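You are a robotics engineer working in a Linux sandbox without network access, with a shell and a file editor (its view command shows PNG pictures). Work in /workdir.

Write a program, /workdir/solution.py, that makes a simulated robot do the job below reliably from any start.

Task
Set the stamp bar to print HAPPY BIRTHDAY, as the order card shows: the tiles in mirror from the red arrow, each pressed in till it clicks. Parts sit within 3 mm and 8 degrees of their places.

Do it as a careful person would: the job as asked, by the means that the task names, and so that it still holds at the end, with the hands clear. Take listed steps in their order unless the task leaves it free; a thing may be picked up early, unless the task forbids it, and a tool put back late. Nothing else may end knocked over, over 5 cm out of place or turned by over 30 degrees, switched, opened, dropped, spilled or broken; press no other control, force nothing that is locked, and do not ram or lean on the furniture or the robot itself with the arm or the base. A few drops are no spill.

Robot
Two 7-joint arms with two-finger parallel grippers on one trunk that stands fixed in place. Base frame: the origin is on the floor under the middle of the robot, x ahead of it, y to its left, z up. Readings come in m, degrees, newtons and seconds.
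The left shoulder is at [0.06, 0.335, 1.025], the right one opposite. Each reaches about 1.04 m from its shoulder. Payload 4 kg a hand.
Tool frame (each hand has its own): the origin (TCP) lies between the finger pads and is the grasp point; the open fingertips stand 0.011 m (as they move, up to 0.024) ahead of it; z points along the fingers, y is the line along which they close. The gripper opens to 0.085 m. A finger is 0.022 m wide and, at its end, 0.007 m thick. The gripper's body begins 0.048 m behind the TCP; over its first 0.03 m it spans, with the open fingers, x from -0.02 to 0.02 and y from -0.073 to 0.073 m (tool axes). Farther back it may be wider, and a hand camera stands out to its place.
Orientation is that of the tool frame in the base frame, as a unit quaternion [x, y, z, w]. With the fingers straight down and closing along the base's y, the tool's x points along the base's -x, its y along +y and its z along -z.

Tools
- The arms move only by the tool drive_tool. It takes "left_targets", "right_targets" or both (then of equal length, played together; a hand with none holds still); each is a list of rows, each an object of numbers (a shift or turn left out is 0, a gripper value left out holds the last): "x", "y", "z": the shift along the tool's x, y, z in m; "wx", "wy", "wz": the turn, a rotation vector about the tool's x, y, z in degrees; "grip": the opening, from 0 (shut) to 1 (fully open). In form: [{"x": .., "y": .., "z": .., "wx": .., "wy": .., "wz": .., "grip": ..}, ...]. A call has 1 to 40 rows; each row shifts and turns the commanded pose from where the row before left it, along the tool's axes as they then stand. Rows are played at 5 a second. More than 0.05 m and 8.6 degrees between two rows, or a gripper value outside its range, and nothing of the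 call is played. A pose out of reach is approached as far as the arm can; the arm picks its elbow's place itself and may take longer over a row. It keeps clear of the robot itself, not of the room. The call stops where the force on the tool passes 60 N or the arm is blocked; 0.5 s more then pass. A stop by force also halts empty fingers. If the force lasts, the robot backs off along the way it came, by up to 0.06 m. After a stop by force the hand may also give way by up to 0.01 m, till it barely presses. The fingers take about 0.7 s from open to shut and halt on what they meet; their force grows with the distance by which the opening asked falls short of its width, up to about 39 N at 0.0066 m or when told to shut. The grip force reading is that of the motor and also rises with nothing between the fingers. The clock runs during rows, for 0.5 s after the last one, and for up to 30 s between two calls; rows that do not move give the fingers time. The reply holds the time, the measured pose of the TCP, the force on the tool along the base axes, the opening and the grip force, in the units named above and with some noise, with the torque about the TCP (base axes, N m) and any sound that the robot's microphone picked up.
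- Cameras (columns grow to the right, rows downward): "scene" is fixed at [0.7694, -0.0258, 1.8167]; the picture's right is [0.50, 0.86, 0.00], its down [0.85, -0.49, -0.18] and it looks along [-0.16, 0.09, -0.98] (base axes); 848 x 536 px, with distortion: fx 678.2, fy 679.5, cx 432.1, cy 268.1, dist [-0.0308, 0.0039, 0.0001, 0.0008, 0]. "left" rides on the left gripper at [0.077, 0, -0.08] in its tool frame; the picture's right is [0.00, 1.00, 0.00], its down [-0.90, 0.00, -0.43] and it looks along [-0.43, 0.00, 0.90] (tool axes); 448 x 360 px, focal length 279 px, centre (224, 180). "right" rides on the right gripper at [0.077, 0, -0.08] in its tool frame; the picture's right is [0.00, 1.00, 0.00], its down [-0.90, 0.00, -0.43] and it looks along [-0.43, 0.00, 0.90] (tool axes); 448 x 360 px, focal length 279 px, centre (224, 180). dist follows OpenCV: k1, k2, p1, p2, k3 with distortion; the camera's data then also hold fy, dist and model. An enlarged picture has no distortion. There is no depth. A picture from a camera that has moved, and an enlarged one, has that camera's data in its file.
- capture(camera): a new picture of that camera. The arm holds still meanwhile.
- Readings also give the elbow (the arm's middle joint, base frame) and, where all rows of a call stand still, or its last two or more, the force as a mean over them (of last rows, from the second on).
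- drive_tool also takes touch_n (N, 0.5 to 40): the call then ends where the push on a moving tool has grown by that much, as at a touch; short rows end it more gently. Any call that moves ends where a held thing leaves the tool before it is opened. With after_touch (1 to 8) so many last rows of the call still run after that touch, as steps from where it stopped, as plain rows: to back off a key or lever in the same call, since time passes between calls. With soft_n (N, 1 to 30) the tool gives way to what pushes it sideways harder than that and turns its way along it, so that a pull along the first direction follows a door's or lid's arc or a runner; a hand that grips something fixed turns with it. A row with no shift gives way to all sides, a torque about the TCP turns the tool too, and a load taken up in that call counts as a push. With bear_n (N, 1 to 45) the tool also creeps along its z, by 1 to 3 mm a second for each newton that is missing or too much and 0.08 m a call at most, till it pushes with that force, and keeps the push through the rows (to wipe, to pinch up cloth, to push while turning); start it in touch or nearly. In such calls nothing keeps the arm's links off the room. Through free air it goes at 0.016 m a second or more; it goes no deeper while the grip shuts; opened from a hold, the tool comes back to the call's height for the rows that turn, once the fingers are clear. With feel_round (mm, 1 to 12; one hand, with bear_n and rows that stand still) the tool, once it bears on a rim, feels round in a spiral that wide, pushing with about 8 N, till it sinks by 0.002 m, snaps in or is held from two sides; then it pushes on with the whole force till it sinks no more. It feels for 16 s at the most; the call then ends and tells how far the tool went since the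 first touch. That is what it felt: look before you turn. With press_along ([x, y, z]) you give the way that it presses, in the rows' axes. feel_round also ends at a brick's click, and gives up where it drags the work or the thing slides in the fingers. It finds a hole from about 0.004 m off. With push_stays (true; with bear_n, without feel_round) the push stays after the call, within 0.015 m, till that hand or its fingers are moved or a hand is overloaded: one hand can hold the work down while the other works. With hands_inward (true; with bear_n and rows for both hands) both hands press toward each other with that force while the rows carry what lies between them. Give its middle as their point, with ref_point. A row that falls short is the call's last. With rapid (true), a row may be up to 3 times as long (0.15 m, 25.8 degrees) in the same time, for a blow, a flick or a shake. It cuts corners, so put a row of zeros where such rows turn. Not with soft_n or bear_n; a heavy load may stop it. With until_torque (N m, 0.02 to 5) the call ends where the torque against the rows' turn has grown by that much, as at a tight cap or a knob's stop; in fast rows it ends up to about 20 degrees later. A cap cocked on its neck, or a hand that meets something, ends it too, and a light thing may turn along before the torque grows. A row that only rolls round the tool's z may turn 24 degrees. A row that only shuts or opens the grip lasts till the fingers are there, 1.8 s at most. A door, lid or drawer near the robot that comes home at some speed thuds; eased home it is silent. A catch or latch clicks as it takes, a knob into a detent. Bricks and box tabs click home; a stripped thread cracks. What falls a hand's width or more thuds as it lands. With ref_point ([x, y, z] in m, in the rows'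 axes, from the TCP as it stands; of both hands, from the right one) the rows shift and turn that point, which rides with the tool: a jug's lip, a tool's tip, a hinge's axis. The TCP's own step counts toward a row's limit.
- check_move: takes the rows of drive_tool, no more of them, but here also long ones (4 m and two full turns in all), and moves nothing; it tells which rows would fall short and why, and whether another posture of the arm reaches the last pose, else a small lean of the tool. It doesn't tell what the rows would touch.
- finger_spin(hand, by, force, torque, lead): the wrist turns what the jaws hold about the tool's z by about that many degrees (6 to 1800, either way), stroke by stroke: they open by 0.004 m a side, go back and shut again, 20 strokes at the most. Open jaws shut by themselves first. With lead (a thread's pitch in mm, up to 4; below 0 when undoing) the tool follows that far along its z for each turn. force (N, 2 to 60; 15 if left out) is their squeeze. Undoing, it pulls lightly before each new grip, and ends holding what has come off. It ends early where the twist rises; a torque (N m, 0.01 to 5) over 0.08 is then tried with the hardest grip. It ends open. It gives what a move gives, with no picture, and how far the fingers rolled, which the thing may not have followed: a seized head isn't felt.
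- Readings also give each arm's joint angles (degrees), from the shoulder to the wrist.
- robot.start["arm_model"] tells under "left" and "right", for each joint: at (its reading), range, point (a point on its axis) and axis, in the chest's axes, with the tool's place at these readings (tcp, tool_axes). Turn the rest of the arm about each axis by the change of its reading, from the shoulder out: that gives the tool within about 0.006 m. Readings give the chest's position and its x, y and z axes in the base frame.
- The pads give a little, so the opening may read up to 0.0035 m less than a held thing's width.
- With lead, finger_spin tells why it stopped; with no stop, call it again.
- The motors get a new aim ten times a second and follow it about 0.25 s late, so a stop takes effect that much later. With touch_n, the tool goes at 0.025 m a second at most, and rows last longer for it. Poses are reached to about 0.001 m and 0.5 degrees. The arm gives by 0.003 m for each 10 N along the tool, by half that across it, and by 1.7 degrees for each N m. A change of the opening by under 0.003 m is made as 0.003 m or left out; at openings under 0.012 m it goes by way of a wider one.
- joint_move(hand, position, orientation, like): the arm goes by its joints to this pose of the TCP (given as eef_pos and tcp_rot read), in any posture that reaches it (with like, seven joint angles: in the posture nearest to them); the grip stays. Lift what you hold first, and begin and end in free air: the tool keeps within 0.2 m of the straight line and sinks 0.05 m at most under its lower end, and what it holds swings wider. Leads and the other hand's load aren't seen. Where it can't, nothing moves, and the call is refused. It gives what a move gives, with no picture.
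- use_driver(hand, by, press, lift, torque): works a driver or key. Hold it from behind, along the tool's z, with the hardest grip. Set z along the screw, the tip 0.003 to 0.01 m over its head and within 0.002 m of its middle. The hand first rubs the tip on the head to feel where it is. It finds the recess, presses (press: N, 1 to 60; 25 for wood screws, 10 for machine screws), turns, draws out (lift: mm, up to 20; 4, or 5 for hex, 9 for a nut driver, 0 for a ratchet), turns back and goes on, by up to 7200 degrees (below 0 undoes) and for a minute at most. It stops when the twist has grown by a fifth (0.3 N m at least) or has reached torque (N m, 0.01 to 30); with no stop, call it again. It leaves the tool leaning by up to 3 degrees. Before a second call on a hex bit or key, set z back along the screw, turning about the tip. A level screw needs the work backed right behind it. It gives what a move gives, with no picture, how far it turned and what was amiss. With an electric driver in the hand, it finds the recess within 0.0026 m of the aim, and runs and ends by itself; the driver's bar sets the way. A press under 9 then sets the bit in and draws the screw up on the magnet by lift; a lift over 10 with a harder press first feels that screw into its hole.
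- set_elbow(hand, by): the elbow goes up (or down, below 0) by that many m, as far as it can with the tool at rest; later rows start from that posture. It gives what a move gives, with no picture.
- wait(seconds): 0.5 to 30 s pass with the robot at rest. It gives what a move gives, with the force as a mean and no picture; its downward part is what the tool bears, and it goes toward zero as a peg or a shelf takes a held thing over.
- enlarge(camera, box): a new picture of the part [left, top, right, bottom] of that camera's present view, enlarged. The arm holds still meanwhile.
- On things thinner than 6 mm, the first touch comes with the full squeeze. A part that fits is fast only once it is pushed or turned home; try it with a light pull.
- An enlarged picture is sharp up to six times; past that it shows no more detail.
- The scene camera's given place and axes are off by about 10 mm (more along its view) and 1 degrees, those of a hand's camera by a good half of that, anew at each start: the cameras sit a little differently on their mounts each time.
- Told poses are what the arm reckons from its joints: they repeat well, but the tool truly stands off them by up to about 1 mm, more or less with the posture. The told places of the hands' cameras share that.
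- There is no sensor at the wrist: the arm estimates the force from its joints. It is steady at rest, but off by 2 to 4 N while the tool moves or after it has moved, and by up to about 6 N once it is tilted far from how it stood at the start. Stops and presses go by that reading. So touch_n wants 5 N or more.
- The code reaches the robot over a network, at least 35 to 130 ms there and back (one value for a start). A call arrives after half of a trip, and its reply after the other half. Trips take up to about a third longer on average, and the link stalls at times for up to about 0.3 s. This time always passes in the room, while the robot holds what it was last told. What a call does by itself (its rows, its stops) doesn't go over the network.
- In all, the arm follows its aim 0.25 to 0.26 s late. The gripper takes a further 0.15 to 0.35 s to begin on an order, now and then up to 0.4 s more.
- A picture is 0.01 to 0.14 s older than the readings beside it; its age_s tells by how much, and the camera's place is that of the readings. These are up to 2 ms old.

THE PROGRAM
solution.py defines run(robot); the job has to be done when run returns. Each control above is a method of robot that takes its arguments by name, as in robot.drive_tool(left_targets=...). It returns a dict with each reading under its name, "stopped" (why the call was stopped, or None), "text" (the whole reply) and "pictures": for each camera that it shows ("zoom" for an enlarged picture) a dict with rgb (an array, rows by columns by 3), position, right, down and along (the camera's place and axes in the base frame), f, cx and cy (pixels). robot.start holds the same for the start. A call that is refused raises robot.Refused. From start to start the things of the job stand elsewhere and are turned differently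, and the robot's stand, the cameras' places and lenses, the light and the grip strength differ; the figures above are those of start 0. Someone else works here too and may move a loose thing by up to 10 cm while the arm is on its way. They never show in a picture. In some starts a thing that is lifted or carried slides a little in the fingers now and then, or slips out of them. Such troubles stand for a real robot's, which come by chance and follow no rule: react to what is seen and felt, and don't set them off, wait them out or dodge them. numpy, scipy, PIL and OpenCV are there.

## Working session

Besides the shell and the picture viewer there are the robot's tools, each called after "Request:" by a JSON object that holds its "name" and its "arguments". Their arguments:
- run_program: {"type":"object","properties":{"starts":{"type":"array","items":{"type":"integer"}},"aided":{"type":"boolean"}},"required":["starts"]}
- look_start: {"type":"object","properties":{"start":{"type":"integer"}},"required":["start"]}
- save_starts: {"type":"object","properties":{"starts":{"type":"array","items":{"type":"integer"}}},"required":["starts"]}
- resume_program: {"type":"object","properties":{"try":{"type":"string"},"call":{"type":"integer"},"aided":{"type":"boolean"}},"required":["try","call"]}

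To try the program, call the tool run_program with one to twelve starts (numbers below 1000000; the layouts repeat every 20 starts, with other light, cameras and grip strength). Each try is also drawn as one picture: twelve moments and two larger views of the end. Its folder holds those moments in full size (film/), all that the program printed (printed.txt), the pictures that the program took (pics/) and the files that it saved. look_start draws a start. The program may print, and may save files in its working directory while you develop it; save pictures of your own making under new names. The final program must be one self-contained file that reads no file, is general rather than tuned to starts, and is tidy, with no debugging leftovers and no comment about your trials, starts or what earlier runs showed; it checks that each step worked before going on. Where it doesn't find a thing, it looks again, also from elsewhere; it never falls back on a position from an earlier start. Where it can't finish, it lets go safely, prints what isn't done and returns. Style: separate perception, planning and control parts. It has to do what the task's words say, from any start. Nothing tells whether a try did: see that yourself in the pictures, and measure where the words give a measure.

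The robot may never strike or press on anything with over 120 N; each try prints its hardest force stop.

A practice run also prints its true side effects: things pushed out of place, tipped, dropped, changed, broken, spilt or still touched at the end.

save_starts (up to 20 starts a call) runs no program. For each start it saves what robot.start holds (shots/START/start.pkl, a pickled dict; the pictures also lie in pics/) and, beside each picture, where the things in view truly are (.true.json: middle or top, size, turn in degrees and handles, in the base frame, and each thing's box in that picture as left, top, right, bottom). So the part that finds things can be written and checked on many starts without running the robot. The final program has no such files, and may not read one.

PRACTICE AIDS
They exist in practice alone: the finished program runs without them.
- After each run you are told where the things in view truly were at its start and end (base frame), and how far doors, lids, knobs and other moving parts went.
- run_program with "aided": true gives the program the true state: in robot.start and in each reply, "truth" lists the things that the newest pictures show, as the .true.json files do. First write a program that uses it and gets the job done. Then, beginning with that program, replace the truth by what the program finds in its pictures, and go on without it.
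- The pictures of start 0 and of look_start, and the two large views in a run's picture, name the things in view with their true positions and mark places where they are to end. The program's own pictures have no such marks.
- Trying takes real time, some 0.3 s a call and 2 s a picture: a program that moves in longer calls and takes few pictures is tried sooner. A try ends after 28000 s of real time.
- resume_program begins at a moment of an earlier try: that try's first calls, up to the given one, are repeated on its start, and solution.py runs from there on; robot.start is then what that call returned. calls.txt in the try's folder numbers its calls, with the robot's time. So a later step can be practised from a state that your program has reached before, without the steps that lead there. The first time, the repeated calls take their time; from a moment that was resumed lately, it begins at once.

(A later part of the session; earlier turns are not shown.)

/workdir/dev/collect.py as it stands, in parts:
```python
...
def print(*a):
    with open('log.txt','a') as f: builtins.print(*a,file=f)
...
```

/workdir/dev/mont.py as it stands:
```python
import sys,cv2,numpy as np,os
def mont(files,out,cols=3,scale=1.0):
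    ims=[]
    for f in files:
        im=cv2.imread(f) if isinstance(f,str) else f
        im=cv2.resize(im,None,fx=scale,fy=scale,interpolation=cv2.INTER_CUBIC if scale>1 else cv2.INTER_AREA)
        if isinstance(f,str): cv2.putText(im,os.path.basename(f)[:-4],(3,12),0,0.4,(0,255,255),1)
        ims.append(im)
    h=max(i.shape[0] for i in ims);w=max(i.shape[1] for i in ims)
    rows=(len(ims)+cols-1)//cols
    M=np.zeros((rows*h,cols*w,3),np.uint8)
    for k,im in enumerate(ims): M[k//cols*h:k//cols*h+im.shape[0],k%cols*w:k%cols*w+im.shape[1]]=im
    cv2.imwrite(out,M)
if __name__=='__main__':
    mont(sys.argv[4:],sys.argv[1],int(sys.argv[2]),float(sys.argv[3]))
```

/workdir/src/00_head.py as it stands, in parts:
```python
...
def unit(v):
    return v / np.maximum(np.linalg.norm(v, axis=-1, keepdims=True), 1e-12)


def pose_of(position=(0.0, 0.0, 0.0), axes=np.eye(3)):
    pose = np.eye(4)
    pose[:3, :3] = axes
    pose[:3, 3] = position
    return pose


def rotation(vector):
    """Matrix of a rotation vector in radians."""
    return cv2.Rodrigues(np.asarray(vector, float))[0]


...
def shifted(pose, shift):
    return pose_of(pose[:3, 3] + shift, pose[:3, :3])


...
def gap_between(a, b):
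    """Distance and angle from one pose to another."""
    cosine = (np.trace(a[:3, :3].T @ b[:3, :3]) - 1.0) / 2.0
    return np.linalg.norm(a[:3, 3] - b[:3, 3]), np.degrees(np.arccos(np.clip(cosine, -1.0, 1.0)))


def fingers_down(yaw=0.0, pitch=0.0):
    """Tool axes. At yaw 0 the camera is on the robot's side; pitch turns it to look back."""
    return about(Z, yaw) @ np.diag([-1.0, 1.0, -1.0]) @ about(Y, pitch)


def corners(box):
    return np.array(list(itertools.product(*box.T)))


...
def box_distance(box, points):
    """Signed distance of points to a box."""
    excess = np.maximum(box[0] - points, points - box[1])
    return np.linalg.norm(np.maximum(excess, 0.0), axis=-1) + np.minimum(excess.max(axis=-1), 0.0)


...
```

View /workdir/start0/pics/000_scene.png

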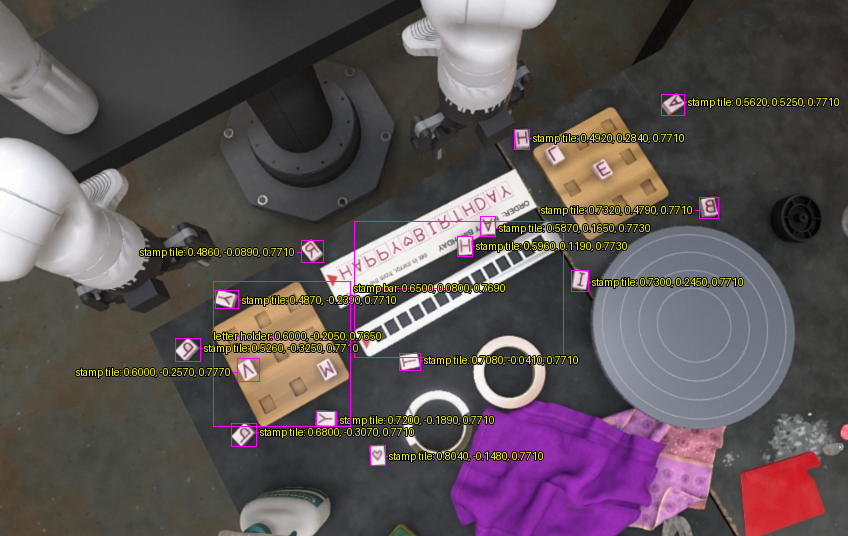

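```bash
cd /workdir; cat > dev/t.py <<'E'
exec(open('/workdir/dev/lib.py').read())
d=pickle.load(open('runs/005_start3/survey.pkl','rb'))
for h in HANDS:
    m=d['arm'][h]; print(h,type(m)); print(m)
seen=set()
for w in d['views']:
    if w['tag'] in('ref','cal'):
        r=w['read'];h=w['hand']
        P=pose_of(r[h+'_eef_pos'],Rotation.from_quat(r[h+'_tcp_rot']).as_matrix())
        S=np.array([.06,.335*(1 if h=='left' else -1),1.025]); W=P[:3,3]-.31*P[:3,2]; E=np.array(r[h+'_elbow'])
        n=unit(W-S); up=unit(Z-n*n[2]); side=np.cross(up,n); e=E-S
        print(h,w['tag'],P[:3,3].round(2),r[h+'_joint angles'],'sw',round(np.degrees(np.arctan2(e@side,e@up))),np.round([np.linalg.norm(e),np.linalg.norm(W-E),np.linalg.norm(W-S)],3))
print(r.keys())
E
python dev/t.py
```

```text
left <class 'dict'>
{'at': [-3.63, 8.21, -25.32, 87.94, 3.54, 84.61, 158.2], 'range': [[-175.0, 175.0], [-126.0, 126.0], [-175.0, 175.0], [2.0, 145.0], [-175.0, 175.0], [-117.0, 117.0], [-175.0, 175.0]], 'point': [[0.06, 0.33, -0.1284], [0.0597, 0.3354, 0.0], [0.0893, 0.3436, 0.2082], [0.1169, 0.3396, 0.4168], [0.3073, 0.2567, 0.3977], [0.4052, 0.2173, 0.3878], [0.4052, 0.2172, 0.2204]], 'axis': [[0.0, 0.0, -1.0], [-0.0633, 0.998, 0.0], [0.1426, 0.0091, 0.9897], [0.3652, 0.9289, -0.0611], [0.9245, -0.3696, -0.0935], [0.3713, 0.9285, 0.0004], [0.0005, 0.0002, -1.0]], 'slides': [False, False, False, False, False, False, False], 'tcp': [0.4052, 0.2173, 0.0783], 'tool_axes': [[-1.0, -0.0002, -0.0005], [-0.0002, 1.0, 0.0002], [0.0005, 0.0002, -1.0]]}
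right <class 'dict'>
{'at': [-34.49, 20.3, -73.74, 88.13, 19.52, 86.11, 140.42], 'range': [[-175.0, 175.0], [-126.0, 126.0], [-175.0, 175.0], [2.0, 145.0], [-175.0, 175.0], [-117.0, 117.0], [-175.0, 175.0]], 'point': [[0.06, -0.33, -0.1284], [0.057, -0.3344, 0.0], [0.1135, -0.381, 0.1973], [0.1699, -0.4176, 0.3968], [0.3265, -0.2804, 0.385], [0.4078, -0.2129, 0.378], [0.408, -0.2126, 0.2105]], 'axis': [[0.0, 0.0, 1.0], [0.5662, 0.8243, 0.0], [-0.2859, 0.1964, -0.9379], [-0.5836, 0.7406, 0.333], [-0.769, -0.6358, 0.0665], [-0.6373, 0.7707, -0.0004], [-0.0014, -0.0006, 1.0]], 'slides': [False, False, False, False, False, False, False], 'tcp': [0.4081, -0.2125, 0.0685], 'tool_axes': [[-1.0, -0.0001, -0.0014], [-0.0001, 1.0, 0.0006], [0.0014, 0.0006, -1.0]]}
left ref [0.35 0.14 1.09] [4.9, 6.5, -31.4, 92.5, 3.5, 81.9, 143.4] sw 5 [0.421 0.314 0.513]
right ref [ 0.35 -0.14  1.09] [-24.7, 16.6, -74.4, 91.4, 15.5, 84.5, 129.3] sw -22 [0.42  0.315 0.514]
left ref [0.35 0.42 1.09] [-80.2, 40.0, -113.3, 98.2, 36.8, 98.0, 146.9] sw 63 [0.417 0.314 0.481]
right ref [ 0.35 -0.42  1.09] [-85.5, 32.1, -107.1, 97.9, 30.6, 92.2, 156.9] sw -49 [0.418 0.314 0.482]
left ref [0.4  0.36 1.09] [-92.3, 37.8, -129.9, 116.5, 48.4, 70.4, 132.2] sw 57 [0.418 0.314 0.391]
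right ref [ 0.4  -0.36  1.09] [-104.2, 30.9, -129.9, 116.7, 40.1, 61.7, 142.6] sw -43 [0.418 0.314 0.39 ]
left ref [0.6  0.42 1.09] [-34.3, 49.9, -79.6, 50.7, 52.5, 107.3, 161.2] sw 65 [0.419 0.314 0.661]
right ref [ 0.6  -0.42  1.09] [-32.5, 46.0, -67.6, 50.1, 43.6, 103.8, 165.4] sw -53 [0.419 0.314 0.663]
left ref [0.6  0.14 1.09] [0.1, 50.7, -71.9, 41.4, 50.9, 108.5, 138.2] sw 61 [0.421 0.315 0.687]
right ref [ 0.6  -0.14  1.09] [1.1, 48.1, -62.5, 41.4, 43.2, 106.0, 141.2] sw -53 [0.421 0.314 0.687]
left ref [0.45 0.14 1.09] [-33.0, 21.2, -92.8, 102.5, 48.5, 69.0, 108.6] sw 30 [0.42  0.314 0.462]
right ref [ 0.45 -0.14  1.09] [-32.3, 12.0, -81.4, 102.3, 37.1, 60.9, 118.9] sw -16 [0.421 0.315 0.463]
left cal [0.57 0.13 0.93] [-10.0, 56.1, -72.5, 74.7, 52.9, 84.5, 122.4] sw 58 [0.42  0.314 0.584]
left cal [0.54 0.11 0.92] [-0.2, 46.7, -59.3, 85.1, 53.2, 76.1, 67.2] sw 43 [0.421 0.315 0.543]
left cal [0.57 0.06 0.92] [4.9, 52.4, -52.6, 65.8, 40.1, 79.2, 37.3] sw 43 [0.421 0.315 0.618]
left cal [0.56 0.09 0.95] [-0.3, 41.5, -47.0, 77.3, 30.7, 69.0, -2.6] sw 33 [0.42  0.314 0.575]
left cal [0.56 0.11 0.92] [6.8, 34.6, -31.8, 89.9, 30.5, 53.0, -49.6] sw 19 [0.421 0.314 0.524]
left cal [0.55 0.09 0.92] [13.0, 40.6, -23.4, 74.7, 16.4, 68.1, -82.5] sw 17 [0.421 0.315 0.587]
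left cal [0.57 0.14 0.92] [12.9, 38.7, -12.6, 75.6, 8.7, 66.3, -116.4] sw 9 [0.421 0.314 0.585]
left cal [0.52 0.11 1.09] [2.0, 34.5, -48.0, 60.8, 25.3, 93.8, 7.8] sw 32 [0.42  0.315 0.634]
right cal [ 0.56 -0.01  0.93] [10.3, 56.4, -59.8, 60.0, 46.5, 85.0, 121.3] sw -51 [0.421 0.315 0.637]
right cal [0.53 0.01 0.92] [21.5, 50.4, -46.6, 67.4, 47.0, 80.3, 67.7] sw -37 [0.422 0.315 0.614]
right cal [0.57 0.07 0.92] [25.0, 58.0, -40.7, 45.0, 33.8, 85.4, 37.9] sw -37 [0.422 0.314 0.681]
right cal [0.55 0.03 0.95] [20.4, 46.5, -35.4, 61.6, 25.9, 73.9, -6.6] sw -28 [0.422 0.315 0.634]
right cal [0.55 0.02 0.92] [27.2, 40.7, -21.4, 75.0, 25.4, 59.6, -54.0] sw -16 [0.422 0.315 0.587]
right cal [0.55 0.04 0.92] [30.8, 48.2, -13.3, 57.3, 10.2, 75.6, -87.0] sw -12 [0.422 0.315 0.649]
right cal [ 0.57 -0.02  0.92] [29.5, 45.4, -4.1, 61.5, 3.0, 73.0, -123.0] sw -4 [0.423 0.314 0.636]
right cal [0.52 0.02 1.09] [25.5, 42.2, -33.2, 41.5, 22.1, 100.4, 3.6] sw -27 [0.422 0.314 0.689]
dict_keys(['stopped', 't', 'left_eef_pos', 'left_tcp_rot', 'left_wrist_force', 'left_moment', 'left_grip_width', 'left_grip_force', 'left_joint angles', 'left_elbow', 'right_eef_pos', 'right_tcp_rot', 'right_wrist_force', 'right_moment', 'right_grip_width', 'right_grip_force', 'right_joint angles', 'right_elbow', "right joints allow a turn about the tool's z of", 'chest position', 'chest axes'])
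```

```bash
cd /workdir; ls runs/005_start3/pics | head -8; ls runs/005_start3/pics | wc -l; du -sh runs/005_start3/*; head -c 900 runs/005_start3/calls.txt; echo; tail -n 3 runs/005_start3/calls.txt | cut -c1-200; cat runs/005_start3/pics/$(ls runs/005_start3/pics | grep json | sed -n 5p); df -h /workdir | tail -1; python - <<'E'
import pickle
d=pickle.load(open('/workdir/shots/0/start.pkl','rb')); print(d.keys()); print(d['text'][:1500])
E
```

```text
000_left.json
000_left.png
000_right.json
000_right.png
000_scene.json
000_scene.png
003_zoom.json
003_zoom.png
262
4.0K	runs/005_start3/cal.pkl
4.0K	runs/005_start3/calls.txt
3.6M	runs/005_start3/film
1.6M	runs/005_start3/film.png
28M	runs/005_start3/pics
0	runs/005_start3/printed.txt
8.0K	runs/005_start3/solution.py
26M	runs/005_start3/survey.pkl
1 1.3 s drive_tool
2 2.3 s drive_tool
3 2.4 s enlarge
4 2.5 s enlarge
5 4.2 s drive_tool
6 4.3 s enlarge
7 4.4 s enlarge
8 4.5 s enlarge
9 4.6 s enlarge
10 4.7 s enlarge
11 4.8 s enlarge
12 4.9 s enlarge
13 5.0 s enlarge
14 5.1 s enlarge
15 5.2 s enlarge
16 5.3 s enlarge
17 5.4 s enlarge
18 5.5 s enlarge
19 5.6 s enlarge
20 5.8 s enlarge
21 5.8 s enlarge
22 6.0 s enlarge
23 7.7 s drive_tool
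24 7.8 s enlarge
25 7.9 s enlarge
26 12.8 s drive_tool
27 12.9 s enlarge
28 13.0 s enlarge
29 14.9 s drive_tool
30 15.0 s enlarge
31 15.1 s enlarge
32 15.2 s enlarge
33 15.3 s enlarge
34 15.4 s enlarge
35 15.5 s enlarge
36 15.6 s enlarge
37 15.7 s enlarge
38 15.8 s enlarge
39 15.9 s enlarge
40 16.0 s enlarge
41 16.1 s enlarge
42 16.2 s enlarge
43 16.3 s enlarge
44 16.4 s enlarge
45 16.4 s enlarge
46 16.5 s enlarge
47 16.6 s enlarge
48 16.7 s enlarge
49 17.8 s drive_tool
50 17.8 s enlarge
51 17.9 s enl
166 92.4 s drive_tool
167 92.5 s enlarge
168 96.7 s drive_tool
{"position": [0.2719, -0.1901, 1.1696], "right": [0.0001, 1.0, -0.0004], "down": [0.9014, 0.0, 0.4328], "along": [0.4328, -0.0004, -0.9014], "f": 279.3, "cx": 224.0, "cy": 180.0, "age_s": 0.132}/dev/vda        252G  1.6G   80G   2% /
dict_keys(['stopped', 'text', 't', 'left_eef_pos', 'left_tcp_rot', 'left_wrist_force', 'left_moment', 'left_grip_width', 'left_grip_force', 'left_joint angles', 'left_elbow', 'right_eef_pos', 'right_tcp_rot', 'right_wrist_force', 'right_moment', 'right_grip_width', 'right_grip_force', 'right_joint angles', 'right_elbow', 'chest position', 'chest axes', 'pictures', 'arm_model'])
t: 0.0
left_eef_pos: [0.5194, 0.1594, 1.0323]
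left_tcp_rot: [-0.001, 1.0, 0.0, 0.0]
left_wrist_force: [0.0, 0.0, 0.0]
left_moment: [0.0, 0.0, 0.0]
left_grip_width: 0.0851
left_grip_force: 0.1
left_joint angles: [-2.9, 31.0, -40.3, 74.7, 19.6, 81.2, 143.8]
left_elbow: [0.272, 0.3481, 1.3878]
right_eef_pos: [0.4881, -0.2393, 1.0039]
right_tcp_rot: [0.0, 1.0, 0.0, 0.0]
right_wrist_force: [0.0, 0.0, 0.0]
right_moment: [0.0, 0.0, 0.0]
right_grip_width: 0.0851
right_grip_force: 0.0
right_joint angles: [-25.2, 30.9, -59.0, 88.9, 27.1, 75.6, 142.9]
right_elbow: [0.248, -0.428, 1.3891]
chest position: [-0.0, 0.0001, 1.0248]
chest axes: [[1.0, 0.0004, 0.0], [-0.0004, 1.0, 0.0], [0.0, 0.0, 1.0]]
```

View /workdir/dev/m.png

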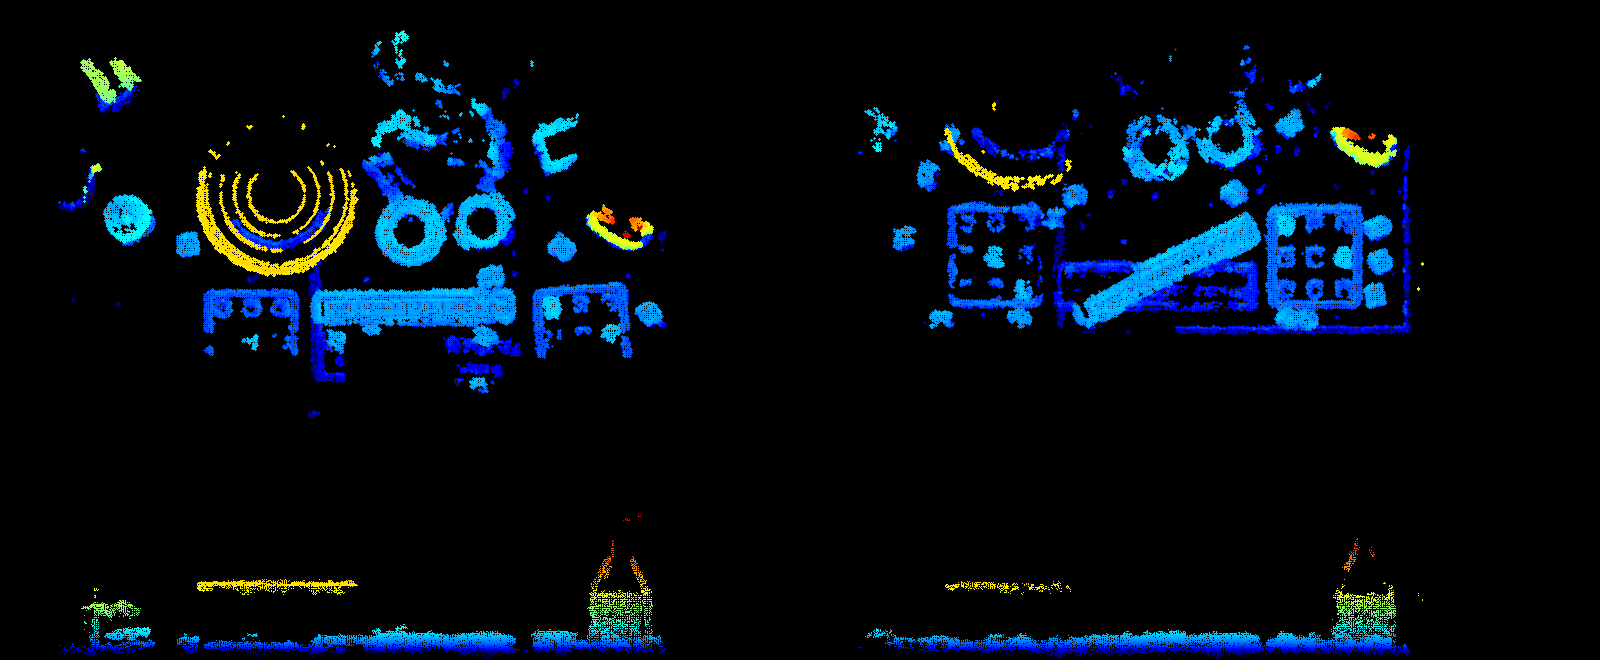

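```bash
cd /workdir; python - <<'E'
import pickle
for s in range(20):
    d=pickle.load(open(f'/workdir/shots/{s}/start.pkl','rb')); print(s,d['chest position'],d['left_eef_pos'],d['right_eef_pos'],d['left_joint angles'][6],d['right_joint angles'][6])
E
cat > src/20_arm.py <<'E'
# =============================================================================
# Planning: where an arm reaches and where it has room
# =============================================================================

SHOULDER = np.array([0.06, 0.335, 1.025])      # the left one
UPPER_ARM, FOREARM, WRIST_TO_TCP = 0.421, 0.314, 0.310
ROW_SHIFT, ROW_TURN = 0.046, 8.0
TRAVEL_ROOM = 0.018                            # kept on the way, beyond each part's own margin
FAR = 0.03                                     # more room than this is of no interest


def posture(side, tools, swivel=30.0):
    """For tool poses: wrist, elbow, the wrist's bend and its roll. swivel swings the elbow outward."""
    shoulder = SHOULDER * [1.0, side, 1.0]
    wrist = tools[..., :3, 3] - WRIST_TO_TCP * tools[..., :3, 2]
    span = np.linalg.norm(wrist - shoulder, axis=-1, keepdims=True)
    line = (wrist - shoulder) / span
    up = unit(Z - line * line[..., 2:])
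    swing = np.cos(np.radians(swivel)) * up + np.sin(np.radians(swivel)) * side * np.cross(up, line)
    along = np.minimum((span ** 2 + UPPER_ARM ** 2 - FOREARM ** 2) / (2.0 * span), UPPER_ARM)
    elbow = shoulder + along * line + np.sqrt(UPPER_ARM ** 2 - along ** 2) * swing
    x, y, z = np.einsum("...i,...ij->j...", unit(wrist - elbow), tools[..., :3, :3])
    return wrist, elbow, np.degrees(np.arccos(np.clip(z, -1.0, 1.0))), np.degrees(np.arctan2(-y, x))


def tilt_of(tools):
    return np.degrees(np.arccos(np.clip(-tools[..., 2, 2], -1.0, 1.0)))


def strain(side, tools, roll_limit=162.0):
    """A cost that grows as tool poses near the end of the arm's reach; infinite beyond it."""
    wrist, _, bend, roll = posture(side, tools)
    span = np.linalg.norm(wrist - SHOULDER * [1.0, side, 1.0], axis=-1)
    spare = np.stack([(0.728 - span) / 0.035, (span - 0.30) / 0.06, (113.0 - bend) / 8.0, (bend - 18.0) / 20.0,
                      (roll_limit - np.abs(roll)) / 20.0, (wrist[..., 0] - 0.17) / 0.06,
                      (0.45 + side * wrist[..., 1]) / 0.1, (64.0 - tilt_of(tools)) / 5.0])
    return np.where(spare.min(axis=0) > 0.0, 3.0 * (np.clip(1.0 - spare, 0.0, 1.0) ** 2).sum(axis=0), np.inf)


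def bodies_of_hand(opening, held=None):
    """The hand's parts as (pose in the tool's frame, box, rounding, margin wanted); the fingers come first."""
    half = opening / 2.0 / MM
    rows = []
    for way in (1.0, -1.0):
        rows += [([-8.5, way * (half + 2.5), -16], [8.5, way * (half + 4.5), 21], 2.5, 0),
                 ([-7.5, way * half, -20], [7.5, way * (half + 13), 16], 0, 0)]
    rows += [([-15, -half - 33, -50], [15, half + 33, -18], 0, 4),          # knuckles
             ([-20, -68, -95], [20, 68, -48], 0, 6),                        # palm
             ([30, -22, -125], [100, 22, -72], 0, 8),                       # camera
             ([-55, -16, -127], [-30, 16, -78], 0, 8),
             ([30, -47, -171], [76, 47, -137], 0, 8),
             ([0, 0, -290], [0, 0, -115], 42, 8),                           # wrist
             ([0, 0, -310], [0, 0, -310], 56, 8)]
    bodies = [(np.eye(4), np.sort([a, b], axis=0) * MM, rounding * MM, margin * MM) for a, b, rounding, margin in rows]
    return bodies + [(held, box, 0.0, 0.0) for box in (TILE_BODY, TILE_FOOT) if held is not None]


class Obstacles:
    """The table, and points on everything that stands on it."""

    def __init__(self, points, floor):
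        self.points, self.floor = points, floor
        self.tree = cKDTree(points)

    def gaps(self, poses, box, rounding):
        """Least distance to a rounded box at each of the poses, as far as that is of interest."""
        gaps = (poses[:, 2, :3] @ corners(box).T).min(axis=1) + poses[:, 2, 3] - self.floor
        middles = poses[:, :3, :3] @ box.mean(axis=0) + poses[:, :3, 3]
        radius = np.linalg.norm(box[1] - box[0]) / 2.0 + rounding + FAR + 0.01
        for k, near in enumerate(self.tree.query_ball_point(middles, radius)):
            if near:
                local = (self.points[near] - poses[k, :3, 3]) @ poses[k, :3, :3]
                gaps[k] = min(gaps[k], box_distance(box, local).min())
        return gaps - rounding

    def room(self, side, tools, bodies):
        """Least room beyond its margin that any of the bodies or the forearm has, at each tool pose."""
        tools = np.reshape(tools, (-1, 4, 4))
        rooms = [self.gaps(tools @ pose, box, rounding) - margin for pose, box, rounding, margin in bodies]
        for swivel in (10.0, 60.0):
            wrist, elbow, _, _ = posture(side, tools, swivel)
            forearm = wrist + np.linspace(0.1, 1.0, 8)[:, None, None] * (elbow - wrist)
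            rooms.append(self.tree.query(forearm, distance_upper_bound=0.1)[0].min(axis=0) - 0.055)
        return np.minimum(np.min(rooms, axis=0), FAR)


def lean_and_yaw(tool):
    """Tool axes as a turn about the vertical, and a lean (a rotation vector) that follows it."""
    lean = unit(np.cross(-Z, tool[:3, 2])) * np.radians(tilt_of(tool))
    upright = rotation(-lean) @ tool[:3, :3]
    return lean, np.degrees(np.arctan2(-upright[1, 0], -upright[0, 0]))


def leg(start, goal, extra_turns=0, fineness=1.0):
    """Tool poses, a row or less apart, along the straight way to the goal."""
    (lean, yaw), (last_lean, last_yaw) = lean_and_yaw(start), lean_and_yaw(goal)
    turn = (last_yaw - yaw + 180.0) % 360.0 - 180.0 + 360.0 * extra_turns
    shift = goal[:3, 3] - start[:3, 3]
    swing = np.degrees(np.linalg.norm(last_lean - lean))
    sweep = np.sqrt(turn ** 2 + swing ** 2 + abs(turn) * swing * np.linalg.norm(last_lean + lean) / 2.0)
    count = max(1, int(np.ceil(fineness * max(np.linalg.norm(shift) / ROW_SHIFT, sweep / ROW_TURN))))
    return [pose_of(start[:3, 3] + s * shift, rotation(lean + s * (last_lean - lean)) @ fingers_down(yaw + s * turn))
            for s in np.arange(1, count + 1) / count]


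def backed(tool, distance):
    return shifted(tool, -distance * tool[:3, 2])


def via_points(start, goal, floor):
    """Ever more roundabout ways: each as the poses before its main leg and those after it."""
    def raised(tool, z):
        return shifted(tool, max(z - tool[2, 3], 0.0) * Z)

    yield [], []
    for height in floor + np.array([0.085, 0.11, 0.14, 0.18, 0.23, 0.28, 0.33]):
        yield [raised(start, height)], [raised(goal, height)]
    chance = np.random.default_rng(0)
    for _ in range(150):
        ends = []
        for tool in (start, goal):
            near = backed(tool, chance.uniform(0.0, 0.1))
            place = near[:3, 3] + chance.uniform([-0.16, -0.12, 0.0], [0.04, 0.12, 0.14])
            ends.append([near, pose_of(place, fingers_down(lean_and_yaw(tool)[1]))][:chance.integers(3)])
        yield ends[0], ends[1][::-1]


def routes(side, start, roll, goal, obstacles, bodies):
    """Clear ways to the goal, each a list of tool poses a row apart; roll is the wrist's at the start."""
    def path(before, after, turns, fineness):
        stops = [start, *before, *after, goal]
        return [pose for k, (a, b) in enumerate(zip(stops, stops[1:])) if gap_between(a, b) > (1e-6, 1e-3)
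                for pose in leg(a, b, turns if k == len(before) else 0, fineness)] or [goal]

    def reachable(tools):
        rolls = np.unwrap([roll, *posture(side, tools)[3]], period=360.0)
        stuck = ~np.isfinite(strain(side, tools, np.inf))
        return (np.abs(rolls).max() < max(172.0, np.abs(rolls[:2]).max() + 4.0) and abs(rolls[-1]) < 180.0
                and not stuck[np.argmin(stuck):].any())

    ends = obstacles.room(side, [start, goal], bodies)
    for before, after in via_points(start, goal, obstacles.floor):
        for turns in (0, -1, 1):
            if reachable(np.array(path(before, after, turns, 1.0))):
                tools = np.array(path(before, after, turns, 3.0))
                apart = np.linalg.norm(tools[:, None, :3, 3] - [start[:3, 3], goal[:3, 3]], axis=2)
                wanted = np.minimum((ends + 0.2 * apart).min(axis=1) - 1.5 * MM, TRAVEL_ROOM)
                if (obstacles.room(side, tools, bodies) >= wanted).all():
                    yield path(before, after, turns, 1.0)
                break


E
cat > dev/t.py <<'E'
exec(open('/workdir/dev/lib.py').read())
d=pickle.load(open('runs/005_start3/survey.pkl','rb'))
for w in d['views']:
    if w['tag'] in('ref','cal'):
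        r=w['read'];h=w['hand']; s=1 if h=='left' else -1
        P=pose_of(r[h+'_eef_pos'],Rotation.from_quat(r[h+'_tcp_rot']).as_matrix())
        W,E,b,ro=posture(s,P); print(h,round(b),r[h+'_joint angles'][5],round(ro),s*r[h+'_joint angles'][6],strain(s,P).round(2),end=' | ')
E
python dev/t.py
```

```text
0 [-0.0, 0.0001, 1.0248] [0.5194, 0.1594, 1.0323] [0.4881, -0.2393, 1.0039] 143.8 142.9
1 [0.0002, -0.0002, 1.0248] [0.5014, 0.2089, 1.0585] [0.4751, -0.2644, 1.0578] 153.0 139.8
2 [-0.0001, -0.0001, 1.0248] [0.4836, 0.2488, 1.0513] [0.5029, -0.2065, 1.0475] 163.0 146.5
3 [0.0, -0.0001, 1.0247] [0.405, 0.2174, 1.103] [0.4082, -0.2125, 1.0933] 158.2 140.4
4 [-0.0001, -0.0001, 1.0248] [0.3767, 0.0058, 1.0961] [0.4424, -0.4443, 1.0974] 135.5 -147.9
5 [-0.0001, -0.0001, 1.0248] [0.4519, 0.0855, 1.0807] [0.4771, -0.2603, 1.0239] 141.5 140.4
6 [0.0002, 0.0001, 1.0249] [0.5402, 0.0588, 1.1056] [0.4821, -0.4011, 1.0309] 145.4 -135.8
7 [-0.0001, -0.0, 1.0247] [0.3751, 0.0308, 1.0532] [0.4981, -0.3987, 1.0403] 128.8 -145.4
8 [-0.0, -0.0001, 1.0247] [0.3763, -0.0139, 1.0895] [0.4209, -0.3441, 1.0754] 132.3 139.8
9 [-0.0001, 0.0, 1.0247] [0.5036, 0.2039, 1.017] [0.4687, -0.2753, 1.0619] 149.9 140.0
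10 [-0.0003, -0.0003, 1.0247] [0.4502, 0.0971, 1.0637] [0.4729, -0.2679, 1.047] 141.3 140.9
11 [-0.0, 0.0, 1.0248] [0.3749, 0.0316, 1.0507] [0.4443, -0.4427, 1.0378] 135.2 -139.5
12 [-0.0, -0.0, 1.0249] [0.443, 0.1222, 1.0628] [0.4576, -0.2942, 1.0317] 137.6 135.6
13 [-0.0002, -0.0, 1.0249] [0.4186, 0.1913, 1.0964] [0.4458, -0.1119, 1.0329] 154.2 139.1
14 [0.0002, 0.0001, 1.0248] [0.4527, 0.0813, 1.0362] [0.4742, -0.2658, 1.0893] 140.7 140.0
15 [-0.0001, 0.0001, 1.0248] [0.4425, 0.1249, 1.0419] [0.4149, -0.1985, 1.1082] 139.8 143.7
16 [0.0, 0.0, 1.0248] [0.4421, 0.1267, 1.0618] [0.4509, -0.3035, 1.0571] 142.8 139.3
17 [0.0001, -0.0002, 1.0248] [0.4515, 0.0867, 1.1079] [0.4838, -0.2476, 1.0053] 141.8 138.6
18 [-0.0001, 0.0002, 1.0249] [0.4515, 0.0881, 1.0706] [0.5339, -0.3905, 1.0392] 141.7 -150.1
19 [-0.0001, -0.0, 1.0247] [0.5187, 0.1616, 1.0262] [0.4833, -0.2483, 1.0052] 144.0 138.6
left 86 81.9 122 143.4 0.0 | right 86 84.5 -122 -129.3 0.0 | left 85 98.0 171 146.9 inf | right 86 92.2 -171 -156.9 inf | left 56 70.4 154 132.2 1.06 | right 55 61.7 -153 -142.6 0.98 | left 97 107.3 174 161.2 inf | right 98 103.8 -174 -165.4 inf | left 102 108.5 148 138.2 0.23 | right 102 106.0 -148 -141.2 0.27 | left 70 69.0 108 108.6 0.0 | right 70 60.9 -108 -118.9 0.0 | left 72 84.5 136 122.4 0.0 | left 70 76.1 73 67.2 0.0 | left 76 79.2 43 37.3 0.0 | left 69 69.0 -2 -2.6 0.0 | left 59 53.0 -59 -49.6 0.0 | left 72 68.1 -92 -82.5 0.0 | left 72 66.3 -132 -116.4 0.0 | left 94 93.8 8 7.8 0.0 | right 79 85.0 -130 -121.3 0.0 | right 78 80.3 -70 -67.7 0.0 | right 85 85.4 -40 -37.9 0.0 | right 75 73.9 9 6.6 0.0 | right 66 59.6 65 54.0 0.0 | right 80 75.6 98 87.0 0.0 | right 78 73.0 139 123.0 0.0 | right 102 100.4 -2 -3.6 0.0 | 
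```

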